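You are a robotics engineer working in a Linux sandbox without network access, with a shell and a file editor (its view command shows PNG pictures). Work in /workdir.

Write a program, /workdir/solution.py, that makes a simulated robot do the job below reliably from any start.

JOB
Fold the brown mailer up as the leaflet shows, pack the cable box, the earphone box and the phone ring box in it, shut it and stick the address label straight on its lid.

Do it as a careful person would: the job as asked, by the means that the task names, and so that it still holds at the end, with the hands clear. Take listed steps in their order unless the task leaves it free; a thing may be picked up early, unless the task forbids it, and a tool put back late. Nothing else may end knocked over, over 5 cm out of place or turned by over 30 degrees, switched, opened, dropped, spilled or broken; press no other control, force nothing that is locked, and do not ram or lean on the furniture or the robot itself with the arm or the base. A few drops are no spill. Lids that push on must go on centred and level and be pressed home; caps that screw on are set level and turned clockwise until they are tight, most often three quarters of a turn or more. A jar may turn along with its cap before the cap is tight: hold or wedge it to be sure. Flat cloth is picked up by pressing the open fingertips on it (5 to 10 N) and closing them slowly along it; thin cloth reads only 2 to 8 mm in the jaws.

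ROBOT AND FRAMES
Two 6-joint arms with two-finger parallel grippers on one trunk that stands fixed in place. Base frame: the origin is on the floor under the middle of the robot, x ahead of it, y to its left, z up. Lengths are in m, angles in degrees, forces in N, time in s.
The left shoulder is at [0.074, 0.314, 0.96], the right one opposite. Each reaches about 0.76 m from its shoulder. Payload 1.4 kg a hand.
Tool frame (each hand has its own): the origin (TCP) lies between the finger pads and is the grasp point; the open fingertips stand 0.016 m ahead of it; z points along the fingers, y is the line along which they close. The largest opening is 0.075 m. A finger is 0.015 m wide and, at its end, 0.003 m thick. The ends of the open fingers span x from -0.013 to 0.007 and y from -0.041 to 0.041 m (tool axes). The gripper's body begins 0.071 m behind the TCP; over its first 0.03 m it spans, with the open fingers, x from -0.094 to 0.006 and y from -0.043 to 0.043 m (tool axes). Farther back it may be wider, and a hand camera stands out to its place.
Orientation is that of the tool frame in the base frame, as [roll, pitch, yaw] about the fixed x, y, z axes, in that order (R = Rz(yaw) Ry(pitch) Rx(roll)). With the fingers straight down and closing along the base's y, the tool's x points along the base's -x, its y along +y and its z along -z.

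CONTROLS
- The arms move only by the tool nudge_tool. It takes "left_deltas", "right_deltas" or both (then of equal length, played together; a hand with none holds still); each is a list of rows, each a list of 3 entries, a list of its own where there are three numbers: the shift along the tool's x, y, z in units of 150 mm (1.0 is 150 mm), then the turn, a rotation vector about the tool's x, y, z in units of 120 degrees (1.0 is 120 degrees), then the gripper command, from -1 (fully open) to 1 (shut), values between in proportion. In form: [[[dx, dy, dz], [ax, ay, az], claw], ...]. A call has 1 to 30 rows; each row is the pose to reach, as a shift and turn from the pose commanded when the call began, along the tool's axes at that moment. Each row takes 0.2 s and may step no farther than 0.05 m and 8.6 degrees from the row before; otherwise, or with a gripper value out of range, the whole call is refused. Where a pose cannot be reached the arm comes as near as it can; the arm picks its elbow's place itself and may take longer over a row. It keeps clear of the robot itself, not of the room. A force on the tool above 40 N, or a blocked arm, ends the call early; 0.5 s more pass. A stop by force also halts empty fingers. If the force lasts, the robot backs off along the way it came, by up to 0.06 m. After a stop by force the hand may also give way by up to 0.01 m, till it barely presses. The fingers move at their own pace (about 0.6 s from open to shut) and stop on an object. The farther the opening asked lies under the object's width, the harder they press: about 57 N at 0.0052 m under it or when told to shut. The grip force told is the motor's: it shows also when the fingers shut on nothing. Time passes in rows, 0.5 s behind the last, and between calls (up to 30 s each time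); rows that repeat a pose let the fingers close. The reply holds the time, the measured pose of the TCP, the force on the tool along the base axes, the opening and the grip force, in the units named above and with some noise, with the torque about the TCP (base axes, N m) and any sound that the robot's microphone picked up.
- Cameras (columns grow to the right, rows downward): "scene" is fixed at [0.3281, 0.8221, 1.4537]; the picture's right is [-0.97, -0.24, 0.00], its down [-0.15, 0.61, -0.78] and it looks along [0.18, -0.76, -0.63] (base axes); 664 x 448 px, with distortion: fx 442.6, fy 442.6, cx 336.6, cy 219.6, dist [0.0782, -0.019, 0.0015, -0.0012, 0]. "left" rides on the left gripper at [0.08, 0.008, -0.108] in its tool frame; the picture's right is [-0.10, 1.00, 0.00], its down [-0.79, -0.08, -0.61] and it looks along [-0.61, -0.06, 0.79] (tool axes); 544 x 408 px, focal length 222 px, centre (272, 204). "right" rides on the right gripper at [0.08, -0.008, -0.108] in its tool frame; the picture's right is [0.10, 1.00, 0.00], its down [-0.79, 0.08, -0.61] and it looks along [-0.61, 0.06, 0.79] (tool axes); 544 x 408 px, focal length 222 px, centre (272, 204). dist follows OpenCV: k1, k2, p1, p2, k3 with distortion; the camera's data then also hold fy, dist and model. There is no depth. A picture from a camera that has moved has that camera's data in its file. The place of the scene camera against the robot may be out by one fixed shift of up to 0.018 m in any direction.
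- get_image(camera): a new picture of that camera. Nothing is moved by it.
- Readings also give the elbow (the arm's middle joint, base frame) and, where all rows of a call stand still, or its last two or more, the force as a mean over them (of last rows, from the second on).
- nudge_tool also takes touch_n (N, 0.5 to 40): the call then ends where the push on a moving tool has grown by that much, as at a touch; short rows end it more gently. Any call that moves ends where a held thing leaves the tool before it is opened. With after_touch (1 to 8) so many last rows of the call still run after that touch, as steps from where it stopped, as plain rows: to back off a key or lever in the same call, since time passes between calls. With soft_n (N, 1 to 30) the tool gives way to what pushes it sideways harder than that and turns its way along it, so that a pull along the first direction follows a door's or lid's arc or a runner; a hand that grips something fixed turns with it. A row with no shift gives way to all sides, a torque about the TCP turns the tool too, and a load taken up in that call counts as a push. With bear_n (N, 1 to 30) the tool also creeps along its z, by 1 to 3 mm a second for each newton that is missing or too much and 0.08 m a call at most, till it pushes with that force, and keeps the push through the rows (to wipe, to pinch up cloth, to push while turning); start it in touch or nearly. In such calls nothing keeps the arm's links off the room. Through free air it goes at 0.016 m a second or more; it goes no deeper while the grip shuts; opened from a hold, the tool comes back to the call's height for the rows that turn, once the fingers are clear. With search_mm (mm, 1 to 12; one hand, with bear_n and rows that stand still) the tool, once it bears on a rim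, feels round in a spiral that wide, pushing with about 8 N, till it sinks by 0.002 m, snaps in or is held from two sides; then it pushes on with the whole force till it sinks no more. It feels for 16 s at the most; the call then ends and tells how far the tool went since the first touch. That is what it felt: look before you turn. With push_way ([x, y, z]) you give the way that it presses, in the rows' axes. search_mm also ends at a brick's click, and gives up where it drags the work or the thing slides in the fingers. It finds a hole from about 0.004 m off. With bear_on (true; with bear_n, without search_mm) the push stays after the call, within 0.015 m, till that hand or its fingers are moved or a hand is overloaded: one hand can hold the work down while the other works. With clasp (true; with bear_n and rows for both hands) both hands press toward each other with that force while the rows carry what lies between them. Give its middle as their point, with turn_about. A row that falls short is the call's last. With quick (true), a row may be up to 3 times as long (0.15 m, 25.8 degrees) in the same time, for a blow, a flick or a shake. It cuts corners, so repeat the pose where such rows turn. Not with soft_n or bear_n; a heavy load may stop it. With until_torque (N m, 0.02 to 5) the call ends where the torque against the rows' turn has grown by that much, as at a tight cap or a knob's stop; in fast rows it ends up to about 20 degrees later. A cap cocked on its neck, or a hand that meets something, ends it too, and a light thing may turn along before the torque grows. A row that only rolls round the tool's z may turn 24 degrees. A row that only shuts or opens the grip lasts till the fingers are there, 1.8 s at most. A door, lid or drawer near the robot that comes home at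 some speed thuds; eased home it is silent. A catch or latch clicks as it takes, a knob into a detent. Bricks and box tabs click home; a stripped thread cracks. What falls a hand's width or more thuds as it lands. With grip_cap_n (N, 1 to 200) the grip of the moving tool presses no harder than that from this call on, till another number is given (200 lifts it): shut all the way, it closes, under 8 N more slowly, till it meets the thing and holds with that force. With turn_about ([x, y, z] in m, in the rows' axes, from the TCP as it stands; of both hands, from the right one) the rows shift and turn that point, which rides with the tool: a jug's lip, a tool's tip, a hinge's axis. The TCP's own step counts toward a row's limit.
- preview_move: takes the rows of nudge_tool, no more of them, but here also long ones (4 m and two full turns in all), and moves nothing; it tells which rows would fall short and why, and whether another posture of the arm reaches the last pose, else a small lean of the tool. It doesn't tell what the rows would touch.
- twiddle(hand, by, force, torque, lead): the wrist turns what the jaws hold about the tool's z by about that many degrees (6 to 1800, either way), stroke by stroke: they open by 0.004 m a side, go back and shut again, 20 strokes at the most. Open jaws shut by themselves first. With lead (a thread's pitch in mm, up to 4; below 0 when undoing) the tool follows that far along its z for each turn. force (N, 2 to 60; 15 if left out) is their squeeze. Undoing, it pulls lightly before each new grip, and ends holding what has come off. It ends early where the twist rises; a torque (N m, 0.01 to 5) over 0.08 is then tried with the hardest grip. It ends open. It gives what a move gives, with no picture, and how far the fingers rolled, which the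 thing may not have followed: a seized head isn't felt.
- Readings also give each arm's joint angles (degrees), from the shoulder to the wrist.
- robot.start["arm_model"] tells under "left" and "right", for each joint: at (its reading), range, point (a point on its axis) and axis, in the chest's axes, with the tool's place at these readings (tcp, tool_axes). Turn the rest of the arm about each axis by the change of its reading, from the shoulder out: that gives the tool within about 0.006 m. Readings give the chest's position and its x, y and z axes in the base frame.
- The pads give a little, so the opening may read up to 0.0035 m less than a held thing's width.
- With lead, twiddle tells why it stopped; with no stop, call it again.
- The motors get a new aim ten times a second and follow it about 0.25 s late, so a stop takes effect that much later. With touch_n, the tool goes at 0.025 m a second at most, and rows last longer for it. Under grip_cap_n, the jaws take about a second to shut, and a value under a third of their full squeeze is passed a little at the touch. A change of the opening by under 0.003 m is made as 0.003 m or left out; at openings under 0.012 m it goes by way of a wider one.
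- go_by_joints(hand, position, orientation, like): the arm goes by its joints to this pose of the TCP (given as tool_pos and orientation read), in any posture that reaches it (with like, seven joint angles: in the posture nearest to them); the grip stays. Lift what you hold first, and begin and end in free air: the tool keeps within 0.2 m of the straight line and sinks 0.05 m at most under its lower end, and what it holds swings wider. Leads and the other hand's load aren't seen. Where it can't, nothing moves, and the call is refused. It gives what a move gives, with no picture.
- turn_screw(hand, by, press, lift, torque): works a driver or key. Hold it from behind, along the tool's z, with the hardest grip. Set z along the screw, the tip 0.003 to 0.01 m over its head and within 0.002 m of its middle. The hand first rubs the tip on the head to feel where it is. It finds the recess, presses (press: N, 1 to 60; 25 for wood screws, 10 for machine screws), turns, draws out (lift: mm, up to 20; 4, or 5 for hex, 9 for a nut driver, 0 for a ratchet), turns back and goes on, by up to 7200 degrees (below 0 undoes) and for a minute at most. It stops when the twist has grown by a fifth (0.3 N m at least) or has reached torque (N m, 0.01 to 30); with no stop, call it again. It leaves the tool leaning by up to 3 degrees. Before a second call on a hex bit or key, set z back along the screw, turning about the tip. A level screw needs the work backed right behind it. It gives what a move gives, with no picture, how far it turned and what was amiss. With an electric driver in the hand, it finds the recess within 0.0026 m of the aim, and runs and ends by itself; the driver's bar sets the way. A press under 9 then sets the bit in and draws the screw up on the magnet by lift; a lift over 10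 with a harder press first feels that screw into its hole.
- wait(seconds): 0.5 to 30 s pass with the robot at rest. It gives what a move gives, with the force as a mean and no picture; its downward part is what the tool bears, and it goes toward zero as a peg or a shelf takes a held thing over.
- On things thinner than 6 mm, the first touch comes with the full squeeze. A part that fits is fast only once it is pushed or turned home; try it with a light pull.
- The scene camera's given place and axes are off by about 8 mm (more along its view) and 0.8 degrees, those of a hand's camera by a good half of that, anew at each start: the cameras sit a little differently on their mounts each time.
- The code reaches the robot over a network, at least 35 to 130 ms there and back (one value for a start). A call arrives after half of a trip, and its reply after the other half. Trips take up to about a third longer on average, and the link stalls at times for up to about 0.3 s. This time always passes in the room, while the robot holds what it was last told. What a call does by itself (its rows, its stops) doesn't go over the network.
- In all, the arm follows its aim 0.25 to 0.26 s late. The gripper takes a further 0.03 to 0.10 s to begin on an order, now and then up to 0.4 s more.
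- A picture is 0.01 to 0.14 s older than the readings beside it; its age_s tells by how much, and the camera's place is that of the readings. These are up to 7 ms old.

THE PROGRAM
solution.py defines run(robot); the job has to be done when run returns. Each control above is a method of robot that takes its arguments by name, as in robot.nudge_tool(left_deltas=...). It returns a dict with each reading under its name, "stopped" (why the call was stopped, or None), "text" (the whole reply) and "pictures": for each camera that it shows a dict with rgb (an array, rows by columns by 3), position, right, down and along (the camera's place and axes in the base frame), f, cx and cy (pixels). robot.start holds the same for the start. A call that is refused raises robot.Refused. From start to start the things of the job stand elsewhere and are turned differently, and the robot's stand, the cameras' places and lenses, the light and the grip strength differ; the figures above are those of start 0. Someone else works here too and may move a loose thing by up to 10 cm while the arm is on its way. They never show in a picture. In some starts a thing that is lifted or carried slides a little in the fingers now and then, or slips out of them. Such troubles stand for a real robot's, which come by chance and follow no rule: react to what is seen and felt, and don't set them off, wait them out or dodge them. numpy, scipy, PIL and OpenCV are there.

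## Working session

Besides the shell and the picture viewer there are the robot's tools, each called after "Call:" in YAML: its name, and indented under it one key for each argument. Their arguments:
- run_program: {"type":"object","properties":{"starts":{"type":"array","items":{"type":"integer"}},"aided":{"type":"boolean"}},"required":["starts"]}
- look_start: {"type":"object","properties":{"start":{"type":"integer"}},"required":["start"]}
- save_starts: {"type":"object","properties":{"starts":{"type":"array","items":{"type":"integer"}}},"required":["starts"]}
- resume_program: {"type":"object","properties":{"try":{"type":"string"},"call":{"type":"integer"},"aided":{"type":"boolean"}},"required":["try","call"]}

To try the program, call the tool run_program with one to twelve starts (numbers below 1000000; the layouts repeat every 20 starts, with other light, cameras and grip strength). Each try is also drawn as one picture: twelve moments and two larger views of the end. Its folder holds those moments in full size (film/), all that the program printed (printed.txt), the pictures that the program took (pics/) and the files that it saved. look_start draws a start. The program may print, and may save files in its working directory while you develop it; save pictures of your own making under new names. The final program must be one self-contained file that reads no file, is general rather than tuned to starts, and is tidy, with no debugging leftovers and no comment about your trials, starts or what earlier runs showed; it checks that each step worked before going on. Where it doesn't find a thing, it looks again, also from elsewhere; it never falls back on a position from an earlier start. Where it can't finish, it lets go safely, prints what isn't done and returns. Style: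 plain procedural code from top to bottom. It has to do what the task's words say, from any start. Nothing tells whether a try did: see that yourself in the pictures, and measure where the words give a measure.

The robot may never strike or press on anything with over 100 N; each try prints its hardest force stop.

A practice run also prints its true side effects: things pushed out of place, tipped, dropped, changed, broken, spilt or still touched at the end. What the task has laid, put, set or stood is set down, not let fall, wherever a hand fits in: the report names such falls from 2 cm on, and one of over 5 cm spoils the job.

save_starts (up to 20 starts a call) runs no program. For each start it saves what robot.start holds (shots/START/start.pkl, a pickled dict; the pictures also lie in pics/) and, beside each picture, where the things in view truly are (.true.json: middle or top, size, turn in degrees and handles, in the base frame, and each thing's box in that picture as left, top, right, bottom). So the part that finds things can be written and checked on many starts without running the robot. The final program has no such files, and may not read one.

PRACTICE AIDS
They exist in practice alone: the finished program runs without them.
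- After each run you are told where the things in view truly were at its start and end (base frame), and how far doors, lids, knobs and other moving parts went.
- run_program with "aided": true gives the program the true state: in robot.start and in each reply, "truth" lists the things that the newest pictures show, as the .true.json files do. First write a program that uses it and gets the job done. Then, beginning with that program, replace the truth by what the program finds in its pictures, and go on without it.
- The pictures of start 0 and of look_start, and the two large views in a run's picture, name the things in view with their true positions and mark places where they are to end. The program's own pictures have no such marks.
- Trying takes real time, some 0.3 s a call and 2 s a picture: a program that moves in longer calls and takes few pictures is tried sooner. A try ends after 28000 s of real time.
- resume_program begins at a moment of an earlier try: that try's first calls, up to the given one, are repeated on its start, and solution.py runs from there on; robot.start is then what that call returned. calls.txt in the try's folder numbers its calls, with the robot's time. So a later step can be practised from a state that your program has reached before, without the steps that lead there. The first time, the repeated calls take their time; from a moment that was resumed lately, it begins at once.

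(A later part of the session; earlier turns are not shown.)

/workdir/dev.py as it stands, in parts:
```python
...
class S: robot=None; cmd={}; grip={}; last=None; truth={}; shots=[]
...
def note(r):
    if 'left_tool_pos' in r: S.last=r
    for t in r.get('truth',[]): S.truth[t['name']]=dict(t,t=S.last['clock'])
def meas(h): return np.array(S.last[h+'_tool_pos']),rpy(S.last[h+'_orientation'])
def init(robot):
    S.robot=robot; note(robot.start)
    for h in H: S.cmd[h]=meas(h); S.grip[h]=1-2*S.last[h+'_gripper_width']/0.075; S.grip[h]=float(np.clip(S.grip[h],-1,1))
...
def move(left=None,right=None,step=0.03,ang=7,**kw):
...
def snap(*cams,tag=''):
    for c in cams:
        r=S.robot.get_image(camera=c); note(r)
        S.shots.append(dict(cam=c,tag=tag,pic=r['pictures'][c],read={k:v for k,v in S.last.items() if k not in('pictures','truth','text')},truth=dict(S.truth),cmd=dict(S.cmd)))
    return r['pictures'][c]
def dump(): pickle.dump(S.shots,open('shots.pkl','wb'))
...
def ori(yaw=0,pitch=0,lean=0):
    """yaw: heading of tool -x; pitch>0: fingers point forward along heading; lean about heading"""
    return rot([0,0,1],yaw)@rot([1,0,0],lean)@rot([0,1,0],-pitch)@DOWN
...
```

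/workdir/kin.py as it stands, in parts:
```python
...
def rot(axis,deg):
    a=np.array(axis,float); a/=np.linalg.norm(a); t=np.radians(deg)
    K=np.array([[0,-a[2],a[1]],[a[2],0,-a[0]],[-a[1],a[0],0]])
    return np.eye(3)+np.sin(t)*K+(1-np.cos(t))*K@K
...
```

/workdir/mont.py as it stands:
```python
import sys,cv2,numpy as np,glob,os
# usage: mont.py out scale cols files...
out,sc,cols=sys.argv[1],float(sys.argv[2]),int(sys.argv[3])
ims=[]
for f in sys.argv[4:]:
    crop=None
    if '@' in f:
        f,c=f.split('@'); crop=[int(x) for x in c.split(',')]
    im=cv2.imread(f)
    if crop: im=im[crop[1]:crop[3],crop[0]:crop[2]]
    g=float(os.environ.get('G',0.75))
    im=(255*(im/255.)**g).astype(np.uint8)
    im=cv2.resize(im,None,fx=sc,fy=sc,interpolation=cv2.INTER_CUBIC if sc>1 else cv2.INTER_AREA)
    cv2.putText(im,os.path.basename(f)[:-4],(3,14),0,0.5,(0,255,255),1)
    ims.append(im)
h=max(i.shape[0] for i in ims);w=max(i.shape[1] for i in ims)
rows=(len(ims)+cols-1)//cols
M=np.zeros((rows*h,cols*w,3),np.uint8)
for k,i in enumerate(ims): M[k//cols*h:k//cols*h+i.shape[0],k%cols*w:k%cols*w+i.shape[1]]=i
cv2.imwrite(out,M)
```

View /workdir/v/a.png

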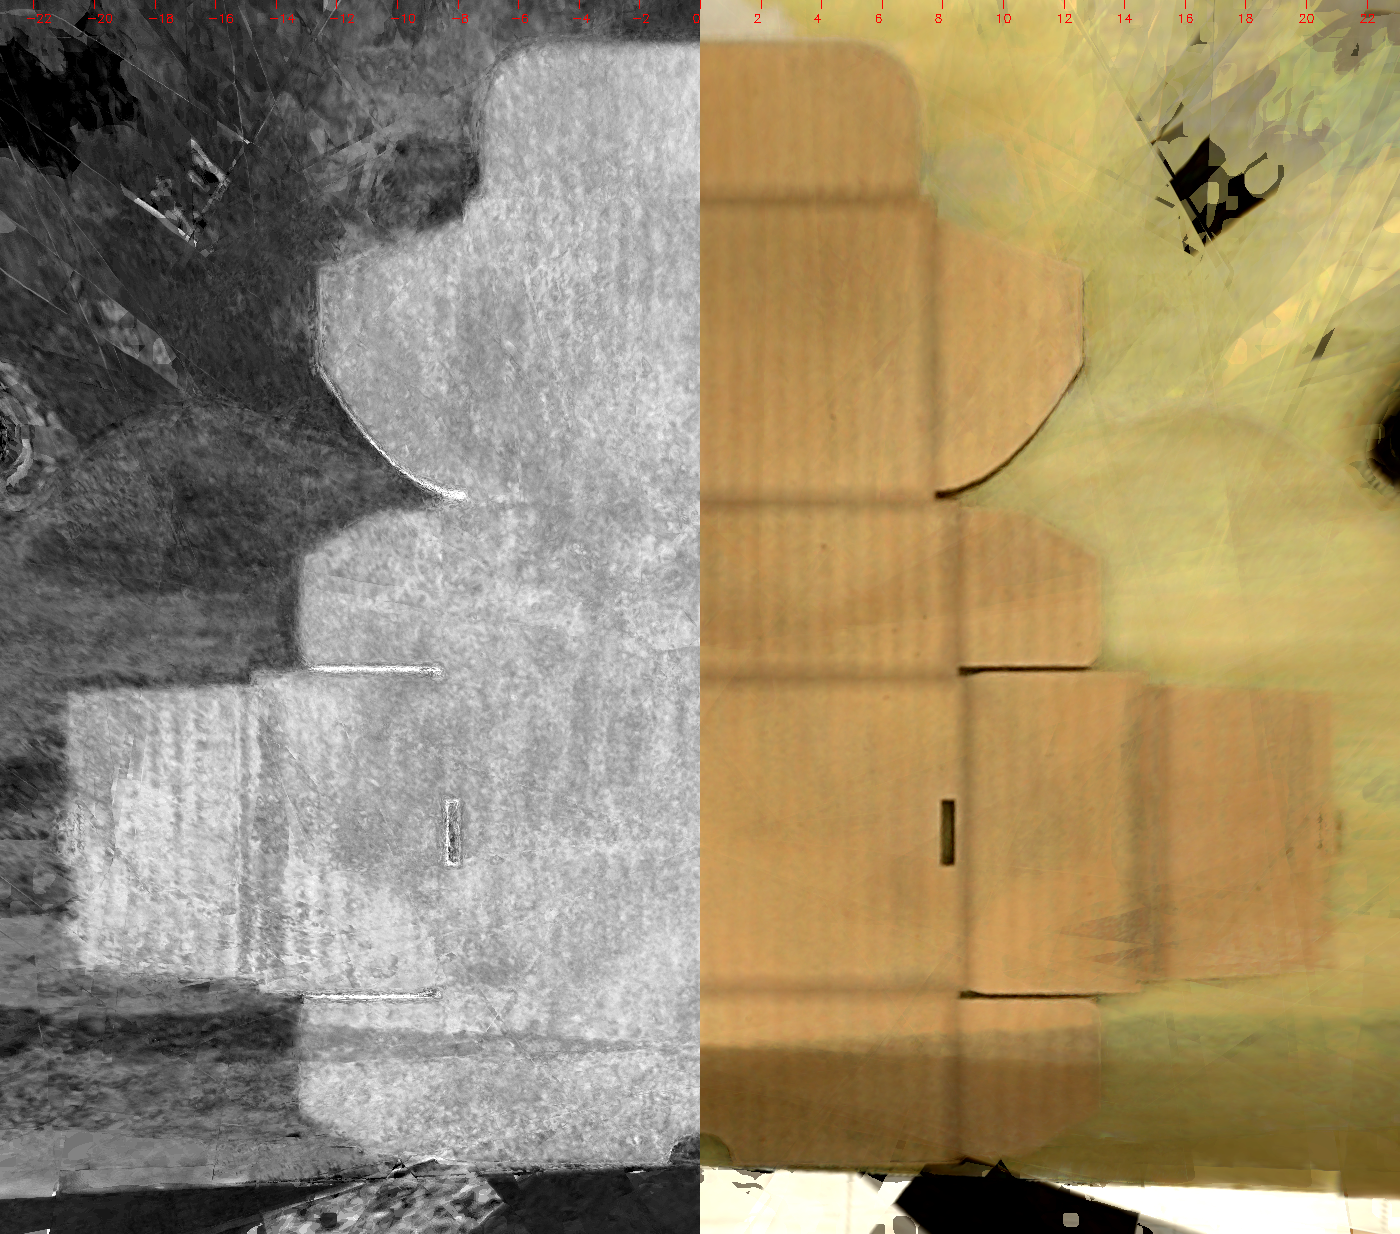

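```bash
cd /workdir; cat >> dev.py <<'E'
OFF={'right':np.array([0,.006,.002]),'left':np.array([-.001,-.009,-.004])}
ROFF={'right':Rot.from_rotvec([0.2,-1.2,1.2],degrees=True).as_matrix(),'left':Rot.from_rotvec([0.5,-2,-3.8],degrees=True).as_matrix()}
def setframe():
    t=S.truth['brown mailer']; S.c=np.array(t['centre'][:2]+[0.75]); S.Rm=rot([0,0,1],t['yaw'])
def mori(head=0,pitch=0,lean=0): return rot([0,0,1],90)@ori(head,pitch,lean)
def W(h,p,R,g=None,tip=(0,0,0.016)):
    """mailer-frame tip position (mm) and orientation -> commanded waypoint"""
    Rw=S.Rm@R; pw=S.c+S.Rm@(np.array(p)/1000.)-Rw@np.array(tip)
    w=(pw-OFF[h],ROFF[h].T@Rw)
    return w if g is None else w+(g,)
def tipm(h,tip=(0,0,0.016)):
    p,R=meas(h); return np.round(S.Rm.T@(p+OFF[h]+ROFF[h]@R@np.array(tip)-S.c)*1000,1)
def rep(h,tag=''):
    t=S.truth['brown mailer']
    print(tag,h[0],tipm(h),'F',np.round(S.Rm.T@np.array(S.last[h+'_ft_force']),1),'w%.1f'%(S.last[h+'_gripper_width']*1000),'|',np.round(S.Rm.T@(np.array(t['centre'])-S.c)*1000).astype(int),t['yaw'],t['tilt'],'|',angles2())
def angles2():
    return ' '.join('%s=%.0f'%(''.join(w[0] for w in n.split()[2:]),t['now'])+('' if t['t']==S.last['clock'] else '?') for n,t in sorted(S.truth.items()) if 'now' in t and 'brown' in n and abs(t['now'])>0.6)
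E
cat > solution.py <<'E'
import sys; sys.path.insert(0,'/workdir')
from dev import *
def run(robot):
    init(robot); setframe()
    RL=mori(-45,10,0); RR=mori(0,0,25)
    move(right=[W('right',(230,0,80),RR,1)])
    move(left=[W('left',(-30,0,80),RL,1)])
    move(left=[W('left',(-30,0,15),RL)],right=[W('right',(230,0,15),RR)])
    for z in (10,6,4,2,0,-2,-4,-6,-8):
        move(left=[W('left',(-30,0,z),RL)],right=[W('right',(230,0,z+2),RR)]); rep('left',z); rep('right',z+2)
    snap('right','scene')
    move(right=[W('right',(230,0,-2),RR)])
    for x in (220,215,212,209,206,203,200):
        move(right=[W('right',(x,0,-2),RR)]); rep('right',x)
    snap('right')
    for z in (2,5,8,12,16,20,25,30):
        move(right=[W('right',(200-z*z/200,0,z),RR)]); rep('right',z)
    snap('right','scene','left')
    dump()
E
```

```text
(no output)
```

Call:
run_program:
  starts: [7]
  aided: true

```text
start 7: the program ran to its end; ended at 29 s after 34 calls; force stops 0; side effects: ob box is still touched; picture: runs/004_start7/film.png
truly, at the start (base frame, m): brown mailer middle [0.306, 0.012, 0.751], turned -93.0 degrees; cable box middle [0.475, 0.304, 0.762], turned -140.0 degrees; brown mailer inside top [0.31, 0.011, 0.753], turned -93.0 degrees; earphone box middle [0.428, 0.366, 0.762], turned -148.0 degrees; phone ring box middle [0.381, 0.428, 0.762], turned -137.0 degrees; address label middle [0.411, -0.315, 0.825], turned -90.0 degrees; brown mailer right front ear middle [0.223, -0.092, 0.751], turned to -0.0 degrees (shut 90.0, open 0.0); brown mailer front wall middle [0.226, 0.015, 0.751], turned to 0.0 degrees (shut 90.0, open 0.0); brown mailer right outer wall middle [0.301, -0.106, 0.751], turned to -0.0 degrees (shut 90.0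, open 0.0); brown mailer right wall top middle [0.3, -0.138, 0.751], turned to -0.0 degrees (shut 90.0, open 0.0); brown mailer right back ear middle [0.381, -0.099, 0.751], turned to 0.0 degrees (shut 90.0, open 0.0); brown mailer back wall middle [0.387, 0.008, 0.751], turned to -0.0 degrees (shut 90.0, open 0.0); brown mailer right inner wall middle [0.298, -0.17, 0.751], turned to -0.0 degrees (shut 90.0, open 0.0); brown mailer left front ear middle [0.232, 0.122, 0.751], turned to -0.0 degrees (shut 90.0, open 0.0); brown mailer left outer wall middle [0.312, 0.129, 0.751], turned to -0.0 degrees (shut 90.0, open 0.0); brown mailer left back ear middle [0.39, 0.115, 0.751], turned to 0.0 degrees (shut 90.0, open 0.0)
truly, at the end (base frame, m): brown mailer middle [0.306, 0.012, 0.751], turned -93.0 degrees; cable box middle [0.475, 0.304, 0.762], turned -140.0 degrees; brown mailer inside top [0.31, 0.011, 0.753], turned -93.0 degrees; earphone box middle [0.428, 0.366, 0.762], turned -148.0 degrees; address label middle [0.377, -0.297, 0.789], turned -119.0 degrees; brown mailer right inner wall middle [0.298, -0.17, 0.752], turned to -0.0 degrees (shut 90.0, open 0.0); brown mailer right wall top middle [0.3, -0.138, 0.752], turned to -0.0 degrees (shut 90.0, open 0.0); brown mailer left outer wall middle [0.312, 0.129, 0.752], turned to 0.0 degrees (shut 90.0, open 0.0); brown mailer front wall middle [0.226, 0.015, 0.752], turned to 0.0 degrees (shut 90.0, open 0.0); brown mailer back wall middle [0.387, 0.008, 0.751], turned to -0.0 degrees (shut 90.0, open 0.0); brown mailer right outer wall middle [0.301, -0.106, 0.752], turned to 0.0 degrees (shut 90.0, open 0.0); brown mailer left front ear middle [0.232, 0.122, 0.752], turned to 0.0 degrees (shut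 90.0, open 0.0); brown mailer left back ear middle [0.39, 0.115, 0.752], turned to 0.0 degrees (shut 90.0, open 0.0); brown mailer left wall top middle [0.313, 0.161, 0.752], turned to -0.0 degrees (shut 90.0, open 0.0); brown mailer right front ear middle [0.223, -0.092, 0.752], turned to 0.0 degrees (shut 90.0, open 0.0); brown mailer right back ear middle [0.381, -0.099, 0.752], turned to 0.0 degrees (shut 90.0, open 0.0)
truly, parts that move: brown mailer right front ear turns from 90 (shut) to 0 (open) degrees: -0 at the start, -0 to -0 on the way, 0 at the end; brown mailer front wall turns from 90 (shut) to 0 (open) degrees: 0 at the start, 0 to 0 on the way, 0 at the end; brown mailer right outer wall turns from 90 (shut) to 0 (open) degrees: -0 at the start, -0 to -0 on the way, 0 at the end; brown mailer right wall top turns from 90 (shut) to 0 (open) degrees: -0 at the start, -0 to -0 on the way, -0 at the end; brown mailer right back ear turns from 90 (shut) to 0 (open) degrees: 0 at the start, 0 to 0 on the way, 0 at the end; brown mailer back wall turns from 90 (shut) to 0 (open) degrees: -0 at the start, -0 to -0 on the way, -0 at the end; brown mailer right inner wall turns from 90 (shut) to 0 (open) degrees: -0 at the start, -0 to -0 on the way, -0 at the end; brown mailer left front ear turns from 90 (shut) to 0 (open) degrees: -0 at the start, -0 to -0 on the way, 0 at the end
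10 l [-29.4   1.3  12.9] F [-0.5 -0.   0.2] w0.0 | [0 0 1] -93.0 0 | 
12 r [230.8  -0.5  13.9] F [-0.2 -0.5 -0.2] w0.0 | [0 0 1] -93.0 0 | 
6 l [-28.8   1.5   9.1] F [ 0.5  0.1 -0.3] w0.0 | [0 0 1] -93.0 0 | 
8 r [230.4   0.3  10.2] F [0.7 0.4 0.5] w0.0 | [0 0 1] -93.0 0 | 
4 l [-29.6   2.7   6.6] F [ 0.8 -0.7  0.1] w0.0 | [0 0 1] -93.0 0 | 
6 r [230.5   0.4   7.5] F [ 0.5 -0.2  0.1] w0.0 | [0 0 1] -93.0 0 | 
2 l [-29.8   0.7   4.5] F [ 0.1 -0.2 -0.6] w0.0 | [0 0 1] -93.0 0 | 
4 r [230.5   0.7   5.7] F [-0.6 -0.6  0.4] w0.0 | [0 0 1] -93.0 0 | 
0 l [-30.    0.9   1.9] F [-0.2 -0.7  0.4] w0.0 | [0 0 1] -93.0 0 | 
2 r [230.8   0.9   3.5] F [ 0.9 -0.7  3.7] w0.0 | [0 0 1] -93.0 0 | 
-2 l [-29.6   0.7   0.3] F [ 0.2 -0.2  0.7] w0.0 | [0 0 1] -93.0 0 | 
0 r [229.9   0.6   3.3] F [0.7 0.1 3.4] w0.0 | [0 0 1] -93.0 0 | 
-4 l [-29.3   0.6  -0.6] F [0.4 0.6 1.7] w0.0 | [0 0 1] -93.0 0 | 
-2 r [230.    0.7   3.3] F [1.3 0.2 5.3] w0.0 | [0 0 1] -93.0 0 | 
-6 l [-29.3   0.6  -0.7] F [-0.1 -0.1  2.3] w0.0 | [0 0 1] -93.0 0 | 
-4 r [229.9   0.7   3.2] F [1.8 0.2 7.5] w0.0 | [0 0 1] -93.0 0 | 
-8 l [-29.1   0.6  -1. ] F [-1.2 -1.1  4.3] w0.0 | [0 0 1] -93.0 0 | 
-6 r [229.5   0.5   3.1] F [3.2 0.6 9.4] w0.0 | [0 0 1] -93.0 0 | 
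220 r [228.8   0.4   3.5] F [7.  0.9 9.7] w0.0 | [0 0 1] -93.0 0 | 
215 r [228.5   0.4   3.4] F [ 9.   0.1 12.5] w0.0 | [0 0 1] -93.0 0 | 
212 r [228.6   0.2   3.1] F [10.1 -1.2 13. ] w0.0 | [0 0 1] -93.0 0 | 
209 r [228.4   0.2   3. ] F [10.8 -0.2 14.8] w0.0 | [0 0 1] -93.0 0 | 
206 r [228.    0.1   3.1] F [11.   0.1 13.1] w0.0 | [0 0 1] -93.0 0 | 
203 r [227.8   0.1   3. ] F [12.7 -0.1 17.3] w0.0 | [0 0 1] -93.0 0 | 
200 r [227.6   0.1   2.9] F [14.5 -0.5 18. ] w0.0 | [1 0 1] -93.0 0 | 
2 r [204.2   2.7   7.2] F [ 0.8 -1.2  1.6] w0.0 | [1 0 1] -93.0 0 | 
5 r [203.1   2.3   6.1] F [0.9 0.4 1.6] w0.0 | [0 0 1] -93.0 0 | 
8 r [203.2   2.3   6.3] F [-0.7  1.2  0.3] w0.0 | [0 0 1] -93.0 0 | 
12 r [202.9  -0.4   8.8] F [ 0.  -0.5 -1.3] w0.0 | [0 0 1] -93.0 0 | 
16 r [202.7  -1.8  12.2] F [ 0.9 -0.1 -0.6] w0.0 | [0 0 1] -93.0 0 | 
20 r [201.5  -1.3  15.8] F [ 1.2 -0.3 -0.8] w0.0 | [0 0 1] -93.0 0 | 
25 r [201.   -1.8  20.9] F [ 0.3  1.2 -1.3] w0.0 | [0 0 1] -93.0 0 | 
30 r [199.6  -0.7  25.5] F [-0.3 -0.  -0.6] w0.0 | [0 0 1] -93.0 0 |
```

```bash
cd /workdir; P=runs/004_start7/pics; python3 mont.py v/a.png 1.0 3 $(ls $P/*.png | tail -6)
```

```text
(no output)
```

View /workdir/v/a.png

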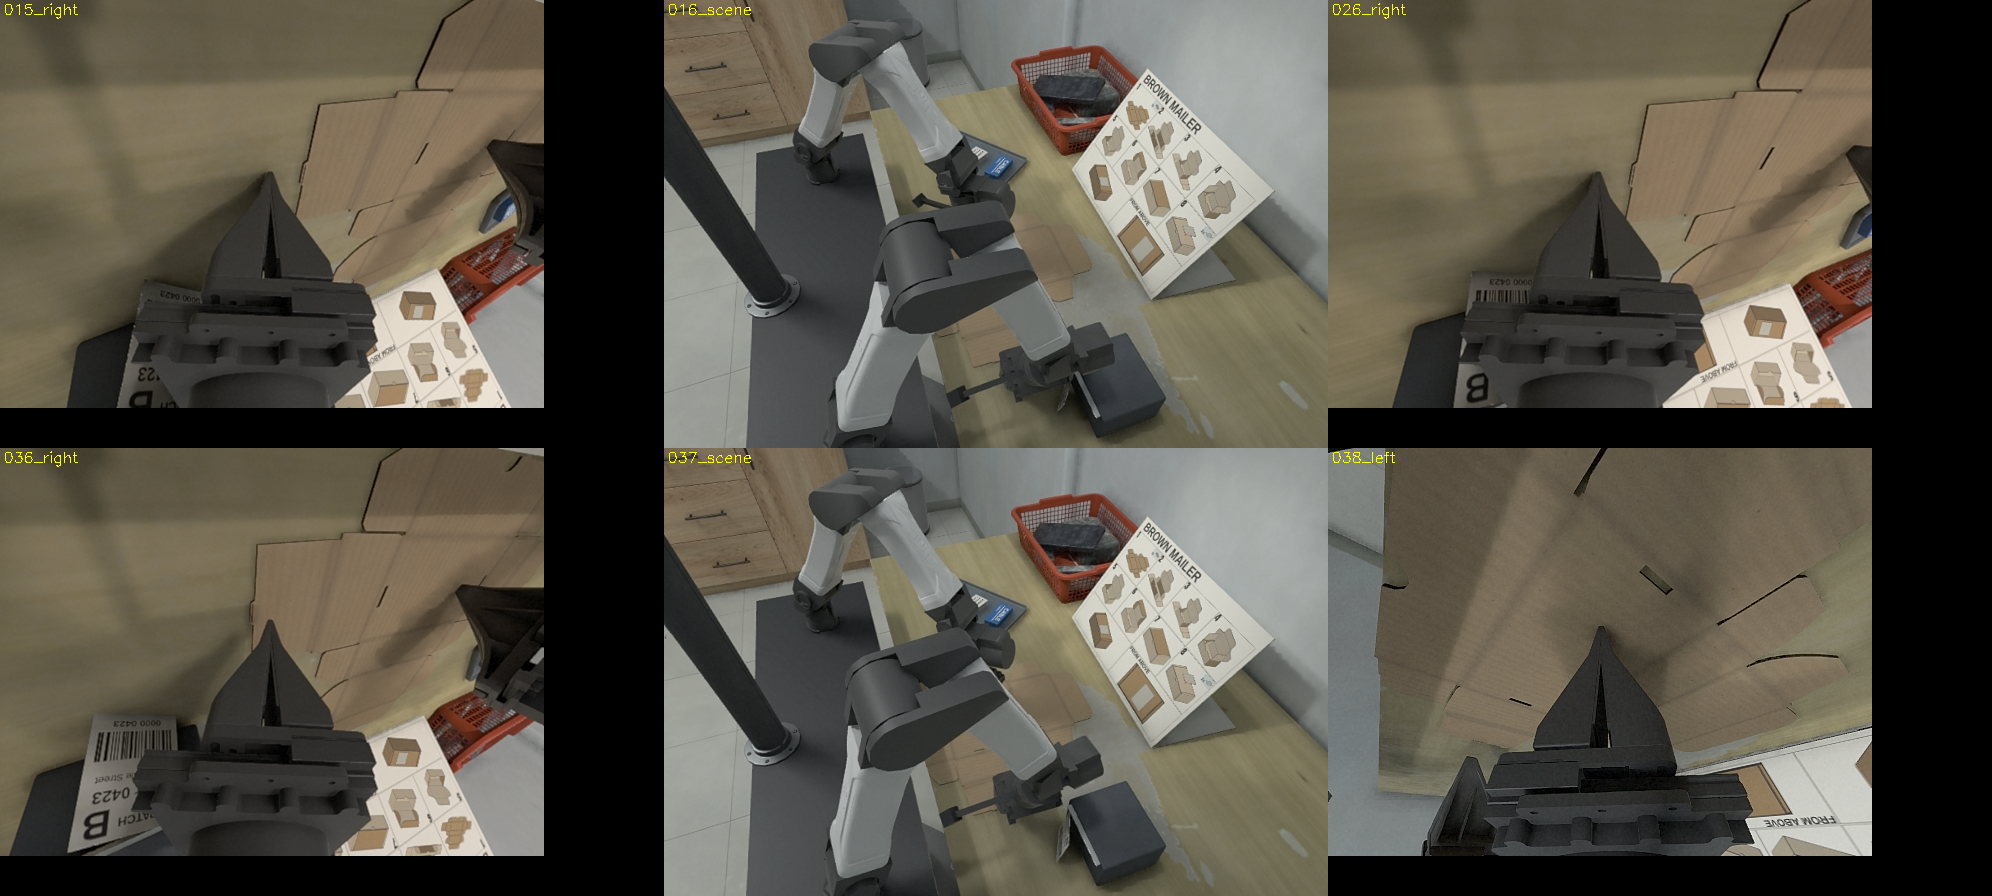

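```bash
cd /workdir; cat >> dev.py <<'E'
def fz(h): return S.last[h+'_ft_force'][2]
def press(h,xy,R,z0,f,tip=(0,0,0.016),g=None):
    z=z0
    while z>-20:
        move(**{h:[W(h,(xy[0],xy[1],z),R,g,tip)]})
        if fz(h)>f: break
        z-=2
    return z,tipm(h,tip)[2]
E
cat > solution.py <<'E'
import sys; sys.path.insert(0,'/workdir')
from dev import *
def run(robot):
    init(robot); setframe()
    RL=mori(-45,10,0); RR=mori(0,0,10); A=(0,-0.0375,0.016)
    move(right=[W('right',(214,25,80),RR,-1,A)])
    move(left=[W('left',(-30,0,80),RL,1)])
    move(left=[W('left',(-30,0,15),RL)],right=[W('right',(214,25,15),RR,-1,A)])
    print(press('left',(-30,0),RL,0,8))
    zc,z0=press('right',(214,25),RR,8,2.5,A); print(zc,z0)
    snap('right')
    def R(x,z,lean=10): 
        move(right=[W('right',(x,25,z),mori(0,0,lean),-1,A)]); print(x,z,tipm('right',A),end=' '); rep('right')
    R(200,zc); R(196,zc)
    for dz in (1,2,3,5,8,12,16,22,30):
        R(196-dz*dz/240,zc+dz)
    snap('right','scene','left')
    dump()
E
```

```text
(no output)
```

Call:
run_program:
  starts: [7]
  aided: true

```text
start 7: the program ran to its end; ended at 29 s after 33 calls; force stops 0; side effects: ob box is still touched; picture: runs/005_start7/film.png
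truly, at the start (base frame, m): brown mailer middle [0.306, 0.012, 0.751], turned -93.0 degrees; cable box middle [0.475, 0.304, 0.762], turned -140.0 degrees; brown mailer inside top [0.31, 0.011, 0.753], turned -93.0 degrees; earphone box middle [0.428, 0.366, 0.762], turned -148.0 degrees; phone ring box middle [0.381, 0.428, 0.762], turned -137.0 degrees; address label middle [0.411, -0.315, 0.825], turned -90.0 degrees; brown mailer right front ear middle [0.223, -0.092, 0.751], turned to -0.0 degrees (shut 90.0, open 0.0); brown mailer front wall middle [0.226, 0.015, 0.751], turned to 0.0 degrees (shut 90.0, open 0.0); brown mailer right outer wall middle [0.301, -0.106, 0.751], turned to -0.0 degrees (shut 90.0, open 0.0); brown mailer right wall top middle [0.3, -0.138, 0.751], turned to -0.0 degrees (shut 90.0, open 0.0); brown mailer right back ear middle [0.381, -0.099, 0.751], turned to 0.0 degrees (shut 90.0, open 0.0); brown mailer back wall middle [0.387, 0.008, 0.751], turned to -0.0 degrees (shut 90.0, open 0.0); brown mailer right inner wall middle [0.298, -0.17, 0.751], turned to -0.0 degrees (shut 90.0, open 0.0); brown mailer left front ear middle [0.232, 0.122, 0.751], turned to -0.0 degrees (shut 90.0, open 0.0); brown mailer left outer wall middle [0.312, 0.129, 0.751], turned to -0.0 degrees (shut 90.0, open 0.0); brown mailer left back ear middle [0.39, 0.115, 0.751], turned to 0.0 degrees (shut 90.0, open 0.0)
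truly, at the end (base frame, m): brown mailer middle [0.306, 0.011, 0.751], turned -93.0 degrees; cable box middle [0.475, 0.304, 0.762], turned -140.0 degrees; brown mailer inside top [0.31, 0.011, 0.753], turned -93.0 degrees; earphone box middle [0.428, 0.366, 0.762], turned -148.0 degrees; address label middle [0.411, -0.315, 0.825], turned -90.0 degrees; brown mailer right inner wall middle [0.298, -0.17, 0.753], turned to 1.3 degrees (shut 90.0, open 0.0); brown mailer right wall top middle [0.3, -0.138, 0.752], turned to 1.2 degrees (shut 90.0, open 0.0); brown mailer right outer wall middle [0.301, -0.106, 0.752], turned to 0.2 degrees (shut 90.0, open 0.0); brown mailer left outer wall middle [0.312, 0.129, 0.751], turned to 0.0 degrees (shut 90.0, open 0.0); brown mailer back wall middle [0.387, 0.008, 0.751], turned to 0.0 degrees (shut 90.0, open 0.0); brown mailer right back ear middle [0.381, -0.099, 0.751], turned to 0.0 degrees (shut 90.0, open 0.0); brown mailer front wall middle [0.226, 0.015, 0.751], turned to 0.0 degrees (shut 90.0, open 0.0); brown mailer left back ear middle [0.39, 0.115, 0.751], turned to 0.0 degrees (shut 90.0, open 0.0); brown mailer left front ear middle [0.232, 0.122, 0.751], turned to 0.0 degrees (shut 90.0, open 0.0); brown mailer left wall top middle [0.313, 0.161, 0.751], turned to -0.0 degrees (shut 90.0, open 0.0); brown mailer right front ear middle [0.223, -0.092, 0.752], turned to -0.0 degrees (shut 90.0, open 0.0)
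truly, parts that move: brown mailer right front ear turns from 90 (shut) to 0 (open) degrees: -0 at the start, -0 to -0 on the way, -0 at the end; brown mailer front wall turns from 90 (shut) to 0 (open) degrees: 0 at the start, 0 to 0 on the way, 0 at the end; brown mailer right outer wall turns from 90 (shut) to 0 (open) degrees: -0 at the start, -0 to 2.6 on the way, 0.2 at the end; brown mailer right wall top turns from 90 (shut) to 0 (open) degrees: -0 at the start, -0 to 1.2 on the way, 1.2 at the end; brown mailer right back ear turns from 90 (shut) to 0 (open) degrees: 0 at the start, 0 to 0 on the way, 0 at the end; brown mailer back wall turns from 90 (shut) to 0 (open) degrees: -0 at the start, -0 to -0 on the way, 0 at the end; brown mailer right inner wall turns from 90 (shut) to 0 (open) degrees: -0 at the start, -0 to 1.3 on the way, 1.3 at the end; brown mailer left front ear turns from 90 (shut) to 0 (open) degrees: -0 at the start, -0 to -0 on the way, 0 at the end
(-16, np.float64(-1.3))
-2 2.4
200 -2 [208.   22.5   2.4]  r [170.9  22.5   7.8] F [ 1.  -1.3  0.2] w75.0 | [1 0 1] -93.0 0 | 
196 -2 [207.   22.5   2.1]  r [169.9  22.5   7.3] F [3.9 0.2 4.1] w75.0 | [1 0 1] -93.0 0 | 
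195.99583333333334 -1 [207.   22.6   2.2]  r [169.9  22.6   7.4] F [ 2.7 -0.2  3.6] w75.0 | [1 0 1] -93.0 0 | 
195.98333333333332 0 [207.   22.6   2.2]  r [169.9  22.6   7.4] F [ 2.7 -0.5  2.5] w75.0 | [1 0 1] -93.0 0 | 
195.9625 1 [203.8  23.5   3.2]  r [166.7  23.6   8.9] F [ 1.  -0.5  0.7] w75.0 | [1 0 1] -93.0 0 | 
195.89583333333334 3 [202.7  23.    3.3]  r [165.6  23.    9. ] F [ 1.3 -1.2 -1.7] w75.0 | [1 0 1] -93.0 0 | 
195.73333333333332 6 [202.6  22.9   3.6]  r [165.5  22.9   9.2] F [ 0.6 -0.9  0. ] w75.0 | [1 0 1] -93.0 0 | 
195.4 10 [202.7  22.7   6. ]  r [165.7  22.7  11.6] F [ 1.  -0.  -0.8] w75.0 | [1 0 1] -93.0 0 | row=1
194.93333333333334 14 [202.4  23.   10.5]  r [165.3  23.   16.1] F [ 1.6 -0.5 -0.3] w75.0 | [1 0 1] -93.0 0 | riw=1 row=3 rwt=1
193.98333333333332 20 [201.4  24.2  16.7]  r [164.4  24.1  22.4] F [0.5 0.2 0.5] w75.0 | [1 0 1] -93.0 0 | riw=1 rwt=1
192.25 28 [196.1  25.4  25.5]  r [159.1  25.4  31.4] F [-0.9  1.1 -1.5] w75.0 | [1 0 1] -93.0 0 | riw=1 rwt=1
```

```bash
cd /workdir; cat > solution.py <<'E'
import sys; sys.path.insert(0,'/workdir')
from dev import *
def run(robot):
    init(robot); setframe()
    RL=mori(-45,10,0); RR=mori(0,0,10); A=(0,-0.0375,0.016)
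    move(right=[W('right',(210,25,80),RR,-1,A)])
    move(left=[W('left',(-30,0,80),RL,1)])
    move(left=[W('left',(-30,0,15),RL)],right=[W('right',(210,25,15),RR,-1,A)])
    move(left=[W('left',(-30,0,-14),RL)],right=[W('right',(210,25,-1),RR,-1,A)],step=0.005)
    def R(x,z,lean=10,g=-1): 
        move(right=[W('right',(x,25,z),mori(0,0,lean),g,A)],step=0.01); print('%.0f %.0f'%(x,z),tipm('right',A),np.round(S.Rm.T@np.array(S.last['right_ft_force'])),angles2())
    R(188,-1)
    for a in (1,3,5,8,12,16,22,30,40,50):
        R(88+100*np.cos(np.radians(a)),112*np.sin(np.radians(a)))
    snap('right','scene','left')
    R(180,90);R(200,90)
    robot.wait(seconds=5);R(200,90)
    dump()
E
```

```text
(no output)
```

Call:
run_program:
  starts: [7]
  aided: true

```text
start 7: the program ran to its end; ended at 29 s after 22 calls; force stops 0; side effects: ob box is still touched; picture: runs/006_start7/film.png
truly, at the start (base frame, m): brown mailer middle [0.306, 0.012, 0.751], turned -93.0 degrees; cable box middle [0.475, 0.304, 0.762], turned -140.0 degrees; brown mailer inside top [0.31, 0.011, 0.753], turned -93.0 degrees; earphone box middle [0.428, 0.366, 0.762], turned -148.0 degrees; phone ring box middle [0.381, 0.428, 0.762], turned -137.0 degrees; address label middle [0.411, -0.315, 0.825], turned -90.0 degrees; brown mailer right front ear middle [0.223, -0.092, 0.751], turned to -0.0 degrees (shut 90.0, open 0.0); brown mailer front wall middle [0.226, 0.015, 0.751], turned to 0.0 degrees (shut 90.0, open 0.0); brown mailer right outer wall middle [0.301, -0.106, 0.751], turned to -0.0 degrees (shut 90.0, open 0.0); brown mailer right wall top middle [0.3, -0.138, 0.751], turned to -0.0 degrees (shut 90.0, open 0.0); brown mailer right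 back ear middle [0.381, -0.099, 0.751], turned to 0.0 degrees (shut 90.0, open 0.0); brown mailer back wall middle [0.387, 0.008, 0.751], turned to -0.0 degrees (shut 90.0, open 0.0); brown mailer right inner wall middle [0.298, -0.17, 0.751], turned to -0.0 degrees (shut 90.0, open 0.0); brown mailer left front ear middle [0.232, 0.122, 0.751], turned to -0.0 degrees (shut 90.0, open 0.0); brown mailer left outer wall middle [0.312, 0.129, 0.751], turned to -0.0 degrees (shut 90.0, open 0.0); brown mailer left back ear middle [0.39, 0.115, 0.751], turned to 0.0 degrees (shut 90.0, open 0.0)
truly, at the end (base frame, m): brown mailer middle [0.306, 0.012, 0.751], turned -93.0 degrees; cable box middle [0.475, 0.304, 0.762], turned -140.0 degrees; brown mailer inside top [0.31, 0.011, 0.753], turned -93.0 degrees; earphone box middle [0.428, 0.366, 0.762], turned -148.0 degrees; address label middle [0.411, -0.315, 0.825], turned -90.0 degrees; brown mailer left outer wall middle [0.312, 0.129, 0.752], turned to 0.0 degrees (shut 90.0, open 0.0); brown mailer front wall middle [0.226, 0.015, 0.751], turned to 0.0 degrees (shut 90.0, open 0.0); brown mailer back wall middle [0.387, 0.008, 0.751], turned to 0.0 degrees (shut 90.0, open 0.0); brown mailer left front ear middle [0.232, 0.122, 0.752], turned to 0.0 degrees (shut 90.0, open 0.0); brown mailer left back ear middle [0.39, 0.115, 0.752], turned to 0.0 degrees (shut 90.0, open 0.0); brown mailer right inner wall middle [0.298, -0.17, 0.753], turned to 0.3 degrees (shut 90.0, open 0.0); brown mailer right wall top middle [0.3, -0.138, 0.752], turned to 0.2 degrees (shut 90.0, open 0.0); brown mailer left wall top middle [0.313, 0.161, 0.752], turned to -0.0 degrees (shut 90.0, open 0.0); brown mailer right outer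 wall middle [0.301, -0.106, 0.752], turned to 0.6 degrees (shut 90.0, open 0.0); brown mailer right back ear middle [0.381, -0.099, 0.752], turned to 0.0 degrees (shut 90.0, open 0.0); brown mailer left inner wall middle [0.314, 0.193, 0.752], turned to -0.0 degrees (shut 90.0, open 0.0)
truly, parts that move: brown mailer right front ear turns from 90 (shut) to 0 (open) degrees: -0 at the start, -0 to -0 on the way, -0 at the end; brown mailer front wall turns from 90 (shut) to 0 (open) degrees: 0 at the start, 0 to 0 on the way, 0 at the end; brown mailer right outer wall turns from 90 (shut) to 0 (open) degrees: -0 at the start, -0 to 9.6 on the way, 0.6 at the end; brown mailer right wall top turns from 90 (shut) to 0 (open) degrees: -0 at the start, -0 to 8.1 on the way, 0.2 at the end; brown mailer right back ear turns from 90 (shut) to 0 (open) degrees: 0 at the start, 0 to 0 on the way, 0 at the end; brown mailer back wall turns from 90 (shut) to 0 (open) degrees: -0 at the start, -0 to -0 on the way, 0 at the end; brown mailer right inner wall turns from 90 (shut) to 0 (open) degrees: -0 at the start, -0 to 7.4 on the way, 0.3 at the end; brown mailer left front ear turns from 90 (shut) to 0 (open) degrees: -0 at the start, -0 to -0 on the way, 0 at the end
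188 -1 [202.5  24.2   2.3] [ 3. -0.  4.] 
188 2 [202.3  24.1   2.3] [ 3. -2.  1.] 
188 6 [201.9  24.    3.5] [ 4.  0. -0.] 
188 10 [202.1  23.8   5.2] [ 2. -0. -1.] row=1
187 16 [201.8  24.2  11.1] [ 3.  1. -0.] riw=1 row=3 rwt=1
186 23 [200.9  24.   18.8] [ 4.  1. -0.] riw=3 row=5 rwt=3
184 31 [199.6  24.4  27. ] [ 3.  2. -0.] riw=5 row=6 rwt=5
181 42 [196.2  24.3  38.1] [ 3. -0.  0.] riw=7 row=10 rwt=8
175 56 [184.   21.7  52.3] [-0.  0.  0.] 
165 72 [169.6  25.1  67.9] [ 0. -0. -0.] 
152 86 [156.4  24.8  82. ] [-1.  1. -0.] 
180 90 [178.8  26.2  88.8] [-1.  1.  1.] 
200 90 [199.4  26.3  88.9] [ 0. -1. -0.] 
200 90 [199.4  26.2  88.7] [-0.  1. -2.]
```

```bash
cd /workdir; cat > solution.py <<'E'
import sys; sys.path.insert(0,'/workdir')
from dev import *
def run(robot):
    init(robot); setframe()
    RL=mori(-45,10,0); RR=mori(0,0,0); A=(0,0.003,0.016)
    move(right=[W('right',(208,25,80),RR,1,A)])
    move(left=[W('left',(-50,0,80),RL,1)])
    move(left=[W('left',(-50,0,15),RL)],right=[W('right',(208,25,15),RR,1,A)])
    move(left=[W('left',(-50,0,-18),RL)],right=[W('right',(208,25,-1),RR,1,A)],step=0.005)
    def R(*ws): 
        move(right=[W('right',(x,25,z),mori(0,0,lean),1,A) for x,z,lean in ws],step=0.02); print(np.round(ws[-1]),tipm('right',A),np.round(S.Rm.T@np.array(S.last['right_ft_force'])),angles2())
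    R((182,-1,0))
    arc=lambda a:(88+(94-a*0.1)*np.cos(np.radians(a)),(110-a*0.3)*np.sin(np.radians(a)),-a*0.6)
    R(*[arc(a) for a in(3,6,10,15,20,25,30)])
    R(*[arc(a) for a in(35,40,45,50)])
    snap('right','left')
    R((200,110,0))
    note(robot.wait(seconds=5));R((200,110,0))
    dump()
E
```

```text
(no output)
```

Call:
run_program:
  starts: [7]
  aided: true

```text
start 7: the program ran to its end; ended at 22 s after 12 calls; force stops 0; side effects: ob box is still touched; picture: runs/007_start7/film.png
truly, at the start (base frame, m): brown mailer middle [0.306, 0.012, 0.751], turned -93.0 degrees; cable box middle [0.475, 0.304, 0.762], turned -140.0 degrees; brown mailer inside top [0.31, 0.011, 0.753], turned -93.0 degrees; earphone box middle [0.428, 0.366, 0.762], turned -148.0 degrees; phone ring box middle [0.381, 0.428, 0.762], turned -137.0 degrees; address label middle [0.411, -0.315, 0.825], turned -90.0 degrees; brown mailer right front ear middle [0.223, -0.092, 0.751], turned to -0.0 degrees (shut 90.0, open 0.0); brown mailer front wall middle [0.226, 0.015, 0.751], turned to 0.0 degrees (shut 90.0, open 0.0); brown mailer right outer wall middle [0.301, -0.106, 0.751], turned to -0.0 degrees (shut 90.0, open 0.0); brown mailer right wall top middle [0.3, -0.138, 0.751], turned to -0.0 degrees (shut 90.0, open 0.0); brown mailer right back ear middle [0.381, -0.099, 0.751], turned to 0.0 degrees (shut 90.0, open 0.0); brown mailer back wall middle [0.387, 0.008, 0.751], turned to -0.0 degrees (shut 90.0, open 0.0); brown mailer right inner wall middle [0.298, -0.17, 0.751], turned to -0.0 degrees (shut 90.0, open 0.0); brown mailer left front ear middle [0.232, 0.122, 0.751], turned to -0.0 degrees (shut 90.0, open 0.0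); brown mailer left outer wall middle [0.312, 0.129, 0.751], turned to -0.0 degrees (shut 90.0, open 0.0); brown mailer left back ear middle [0.39, 0.115, 0.751], turned to 0.0 degrees (shut 90.0, open 0.0)
truly, at the end (base frame, m): brown mailer middle [0.306, 0.012, 0.751], turned -93.0 degrees; cable box middle [0.475, 0.304, 0.762], turned -140.0 degrees; brown mailer inside top [0.31, 0.011, 0.753], turned -93.0 degrees; earphone box middle [0.428, 0.366, 0.762], turned -148.0 degrees; address label middle [0.411, -0.315, 0.825], turned -90.0 degrees; brown mailer left outer wall middle [0.312, 0.129, 0.752], turned to 0.0 degrees (shut 90.0, open 0.0); brown mailer left wall top middle [0.313, 0.161, 0.752], turned to -0.0 degrees (shut 90.0, open 0.0); brown mailer left back ear middle [0.39, 0.115, 0.752], turned to 0.0 degrees (shut 90.0, open 0.0); brown mailer left front ear middle [0.232, 0.122, 0.752], turned to 0.0 degrees (shut 90.0, open 0.0); brown mailer back wall middle [0.387, 0.008, 0.752], turned to 0.0 degrees (shut 90.0, open 0.0); brown mailer front wall middle [0.226, 0.015, 0.752], turned to 0.0 degrees (shut 90.0, open 0.0); brown mailer left inner wall middle [0.315, 0.193, 0.752], turned to -0.0 degrees (shut 90.0, open 0.0); brown mailer right inner wall middle [0.298, -0.17, 0.752], turned to -0.3 degrees (shut 90.0, open 0.0); brown mailer right wall top middle [0.3, -0.138, 0.752], turned to -0.4 degrees (shut 90.0, open 0.0); brown mailer right outer wall middle [0.301, -0.106, 0.752], turned to 0.4 degrees (shut 90.0, open 0.0); brown mailer left lid wing middle [0.47, 0.102, 0.752], turned to 0.0 degrees (shut 90.0, open 0.0)
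truly, parts that move: brown mailer right front ear turns from 90 (shut) to 0 (open) degrees: -0 at the start, -0 to -0 on the way, -0 at the end; brown mailer front wall turns from 90 (shut) to 0 (open) degrees: 0 at the start, 0 to 0 on the way, 0 at the end; brown mailer right outer wall turns from 90 (shut) to 0 (open) degrees: -0 at the start, -0 to 0.4 on the way, 0.4 at the end; brown mailer right wall top turns from 90 (shut) to 0 (open) degrees: -0 at the start, -0.4 to -0 on the way, -0.4 at the end; brown mailer right back ear turns from 90 (shut) to 0 (open) degrees: 0 at the start, 0 to 0 on the way, 0 at the end; brown mailer back wall turns from 90 (shut) to 0 (open) degrees: -0 at the start, -0 to -0 on the way, 0 at the end; brown mailer right inner wall turns from 90 (shut) to 0 (open) degrees: -0 at the start, -0.3 to -0 on the way, -0.3 at the end; brown mailer left front ear turns from 90 (shut) to 0 (open) degrees: -0 at the start, -0 to -0 on the way, 0 at the end
[182  -1   0] [201.2  24.8   2. ] [ 5. -0.  3.] 
[167.  50. -18.] [169.   27.2  52.1] [ 1. -1. -0.] 
[145.  73. -30.] [145.3  24.9  72.5] [ 0. -1.  0.] 
[200 110   0] [201.1  24.5 109.5] [ 0.  1. -0.] 
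[200 110   0] [201.4  24.2 109.5] [-0.  0. -0.]
```

```bash
cd /workdir; cat > solution.py <<'E'
import sys; sys.path.insert(0,'/workdir')
from dev import *
def run(robot):
    init(robot); setframe()
    RL=mori(-60,10,0); RR=mori(90,0,0); A=(0,0.003,0.016)
    move(right=[W('right',(150,-100,120),RR,1,A)])
    move(left=[W('left',(-30,0,80),RL,1)])
    move(left=[W('left',(-30,0,15),RL)])
    move(left=[W('left',(-30,0,-10),RL)],step=0.005); rep('left')
    move(left=[W('left',(-30,-25,-10),RL)],step=0.005); rep('left')
    move(left=[W('left',(-30,-20,10),RL)],step=0.005); rep('left')
    setframe()
    move(left=[W('left',(-70,30,10),RL),W('left',(-70,30,-18),RL)],step=0.01)
    def R(*ws): 
        move(right=[W('right',(50,y,z),mori(90,0,lean),1,A) for y,z,lean in ws],step=0.02); print(np.round(ws[-1]),tipm('right',A),np.round(S.Rm.T@np.array(S.last['right_ft_force'])),angles2())
    R((-125,100,0),(-125,-10,0))
    R((-100,-10,0))
    R((-99,0,0),(-96,10,0),(-90,20,0))
    R((-80,28,0))
    R((-65,35,0))
    R((-80,28,0),(-110,20,0))
    R((-80,28,0),(-52,40,0))
    R((-80,28,0),(-110,20,0))
    R((-80,28,0),(-52,40,0),(-30,38,0))
    R((-52,40,0),(-110,30,0))
    snap('left','right')
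    R((-52,40,0),(-30,38,0),(-15,22,0))
    R((-52,45,0),(-110,30,0))
    R((-52,40,0),(-30,38,0),(-15,22,0),(-8,3,0))
    R((-52,45,0),(-110,30,0))
    for k in range(3):
        note(robot.wait(seconds=5));print(angles2())
    snap('left','right')
    dump()
E
```

```text
(no output)
```

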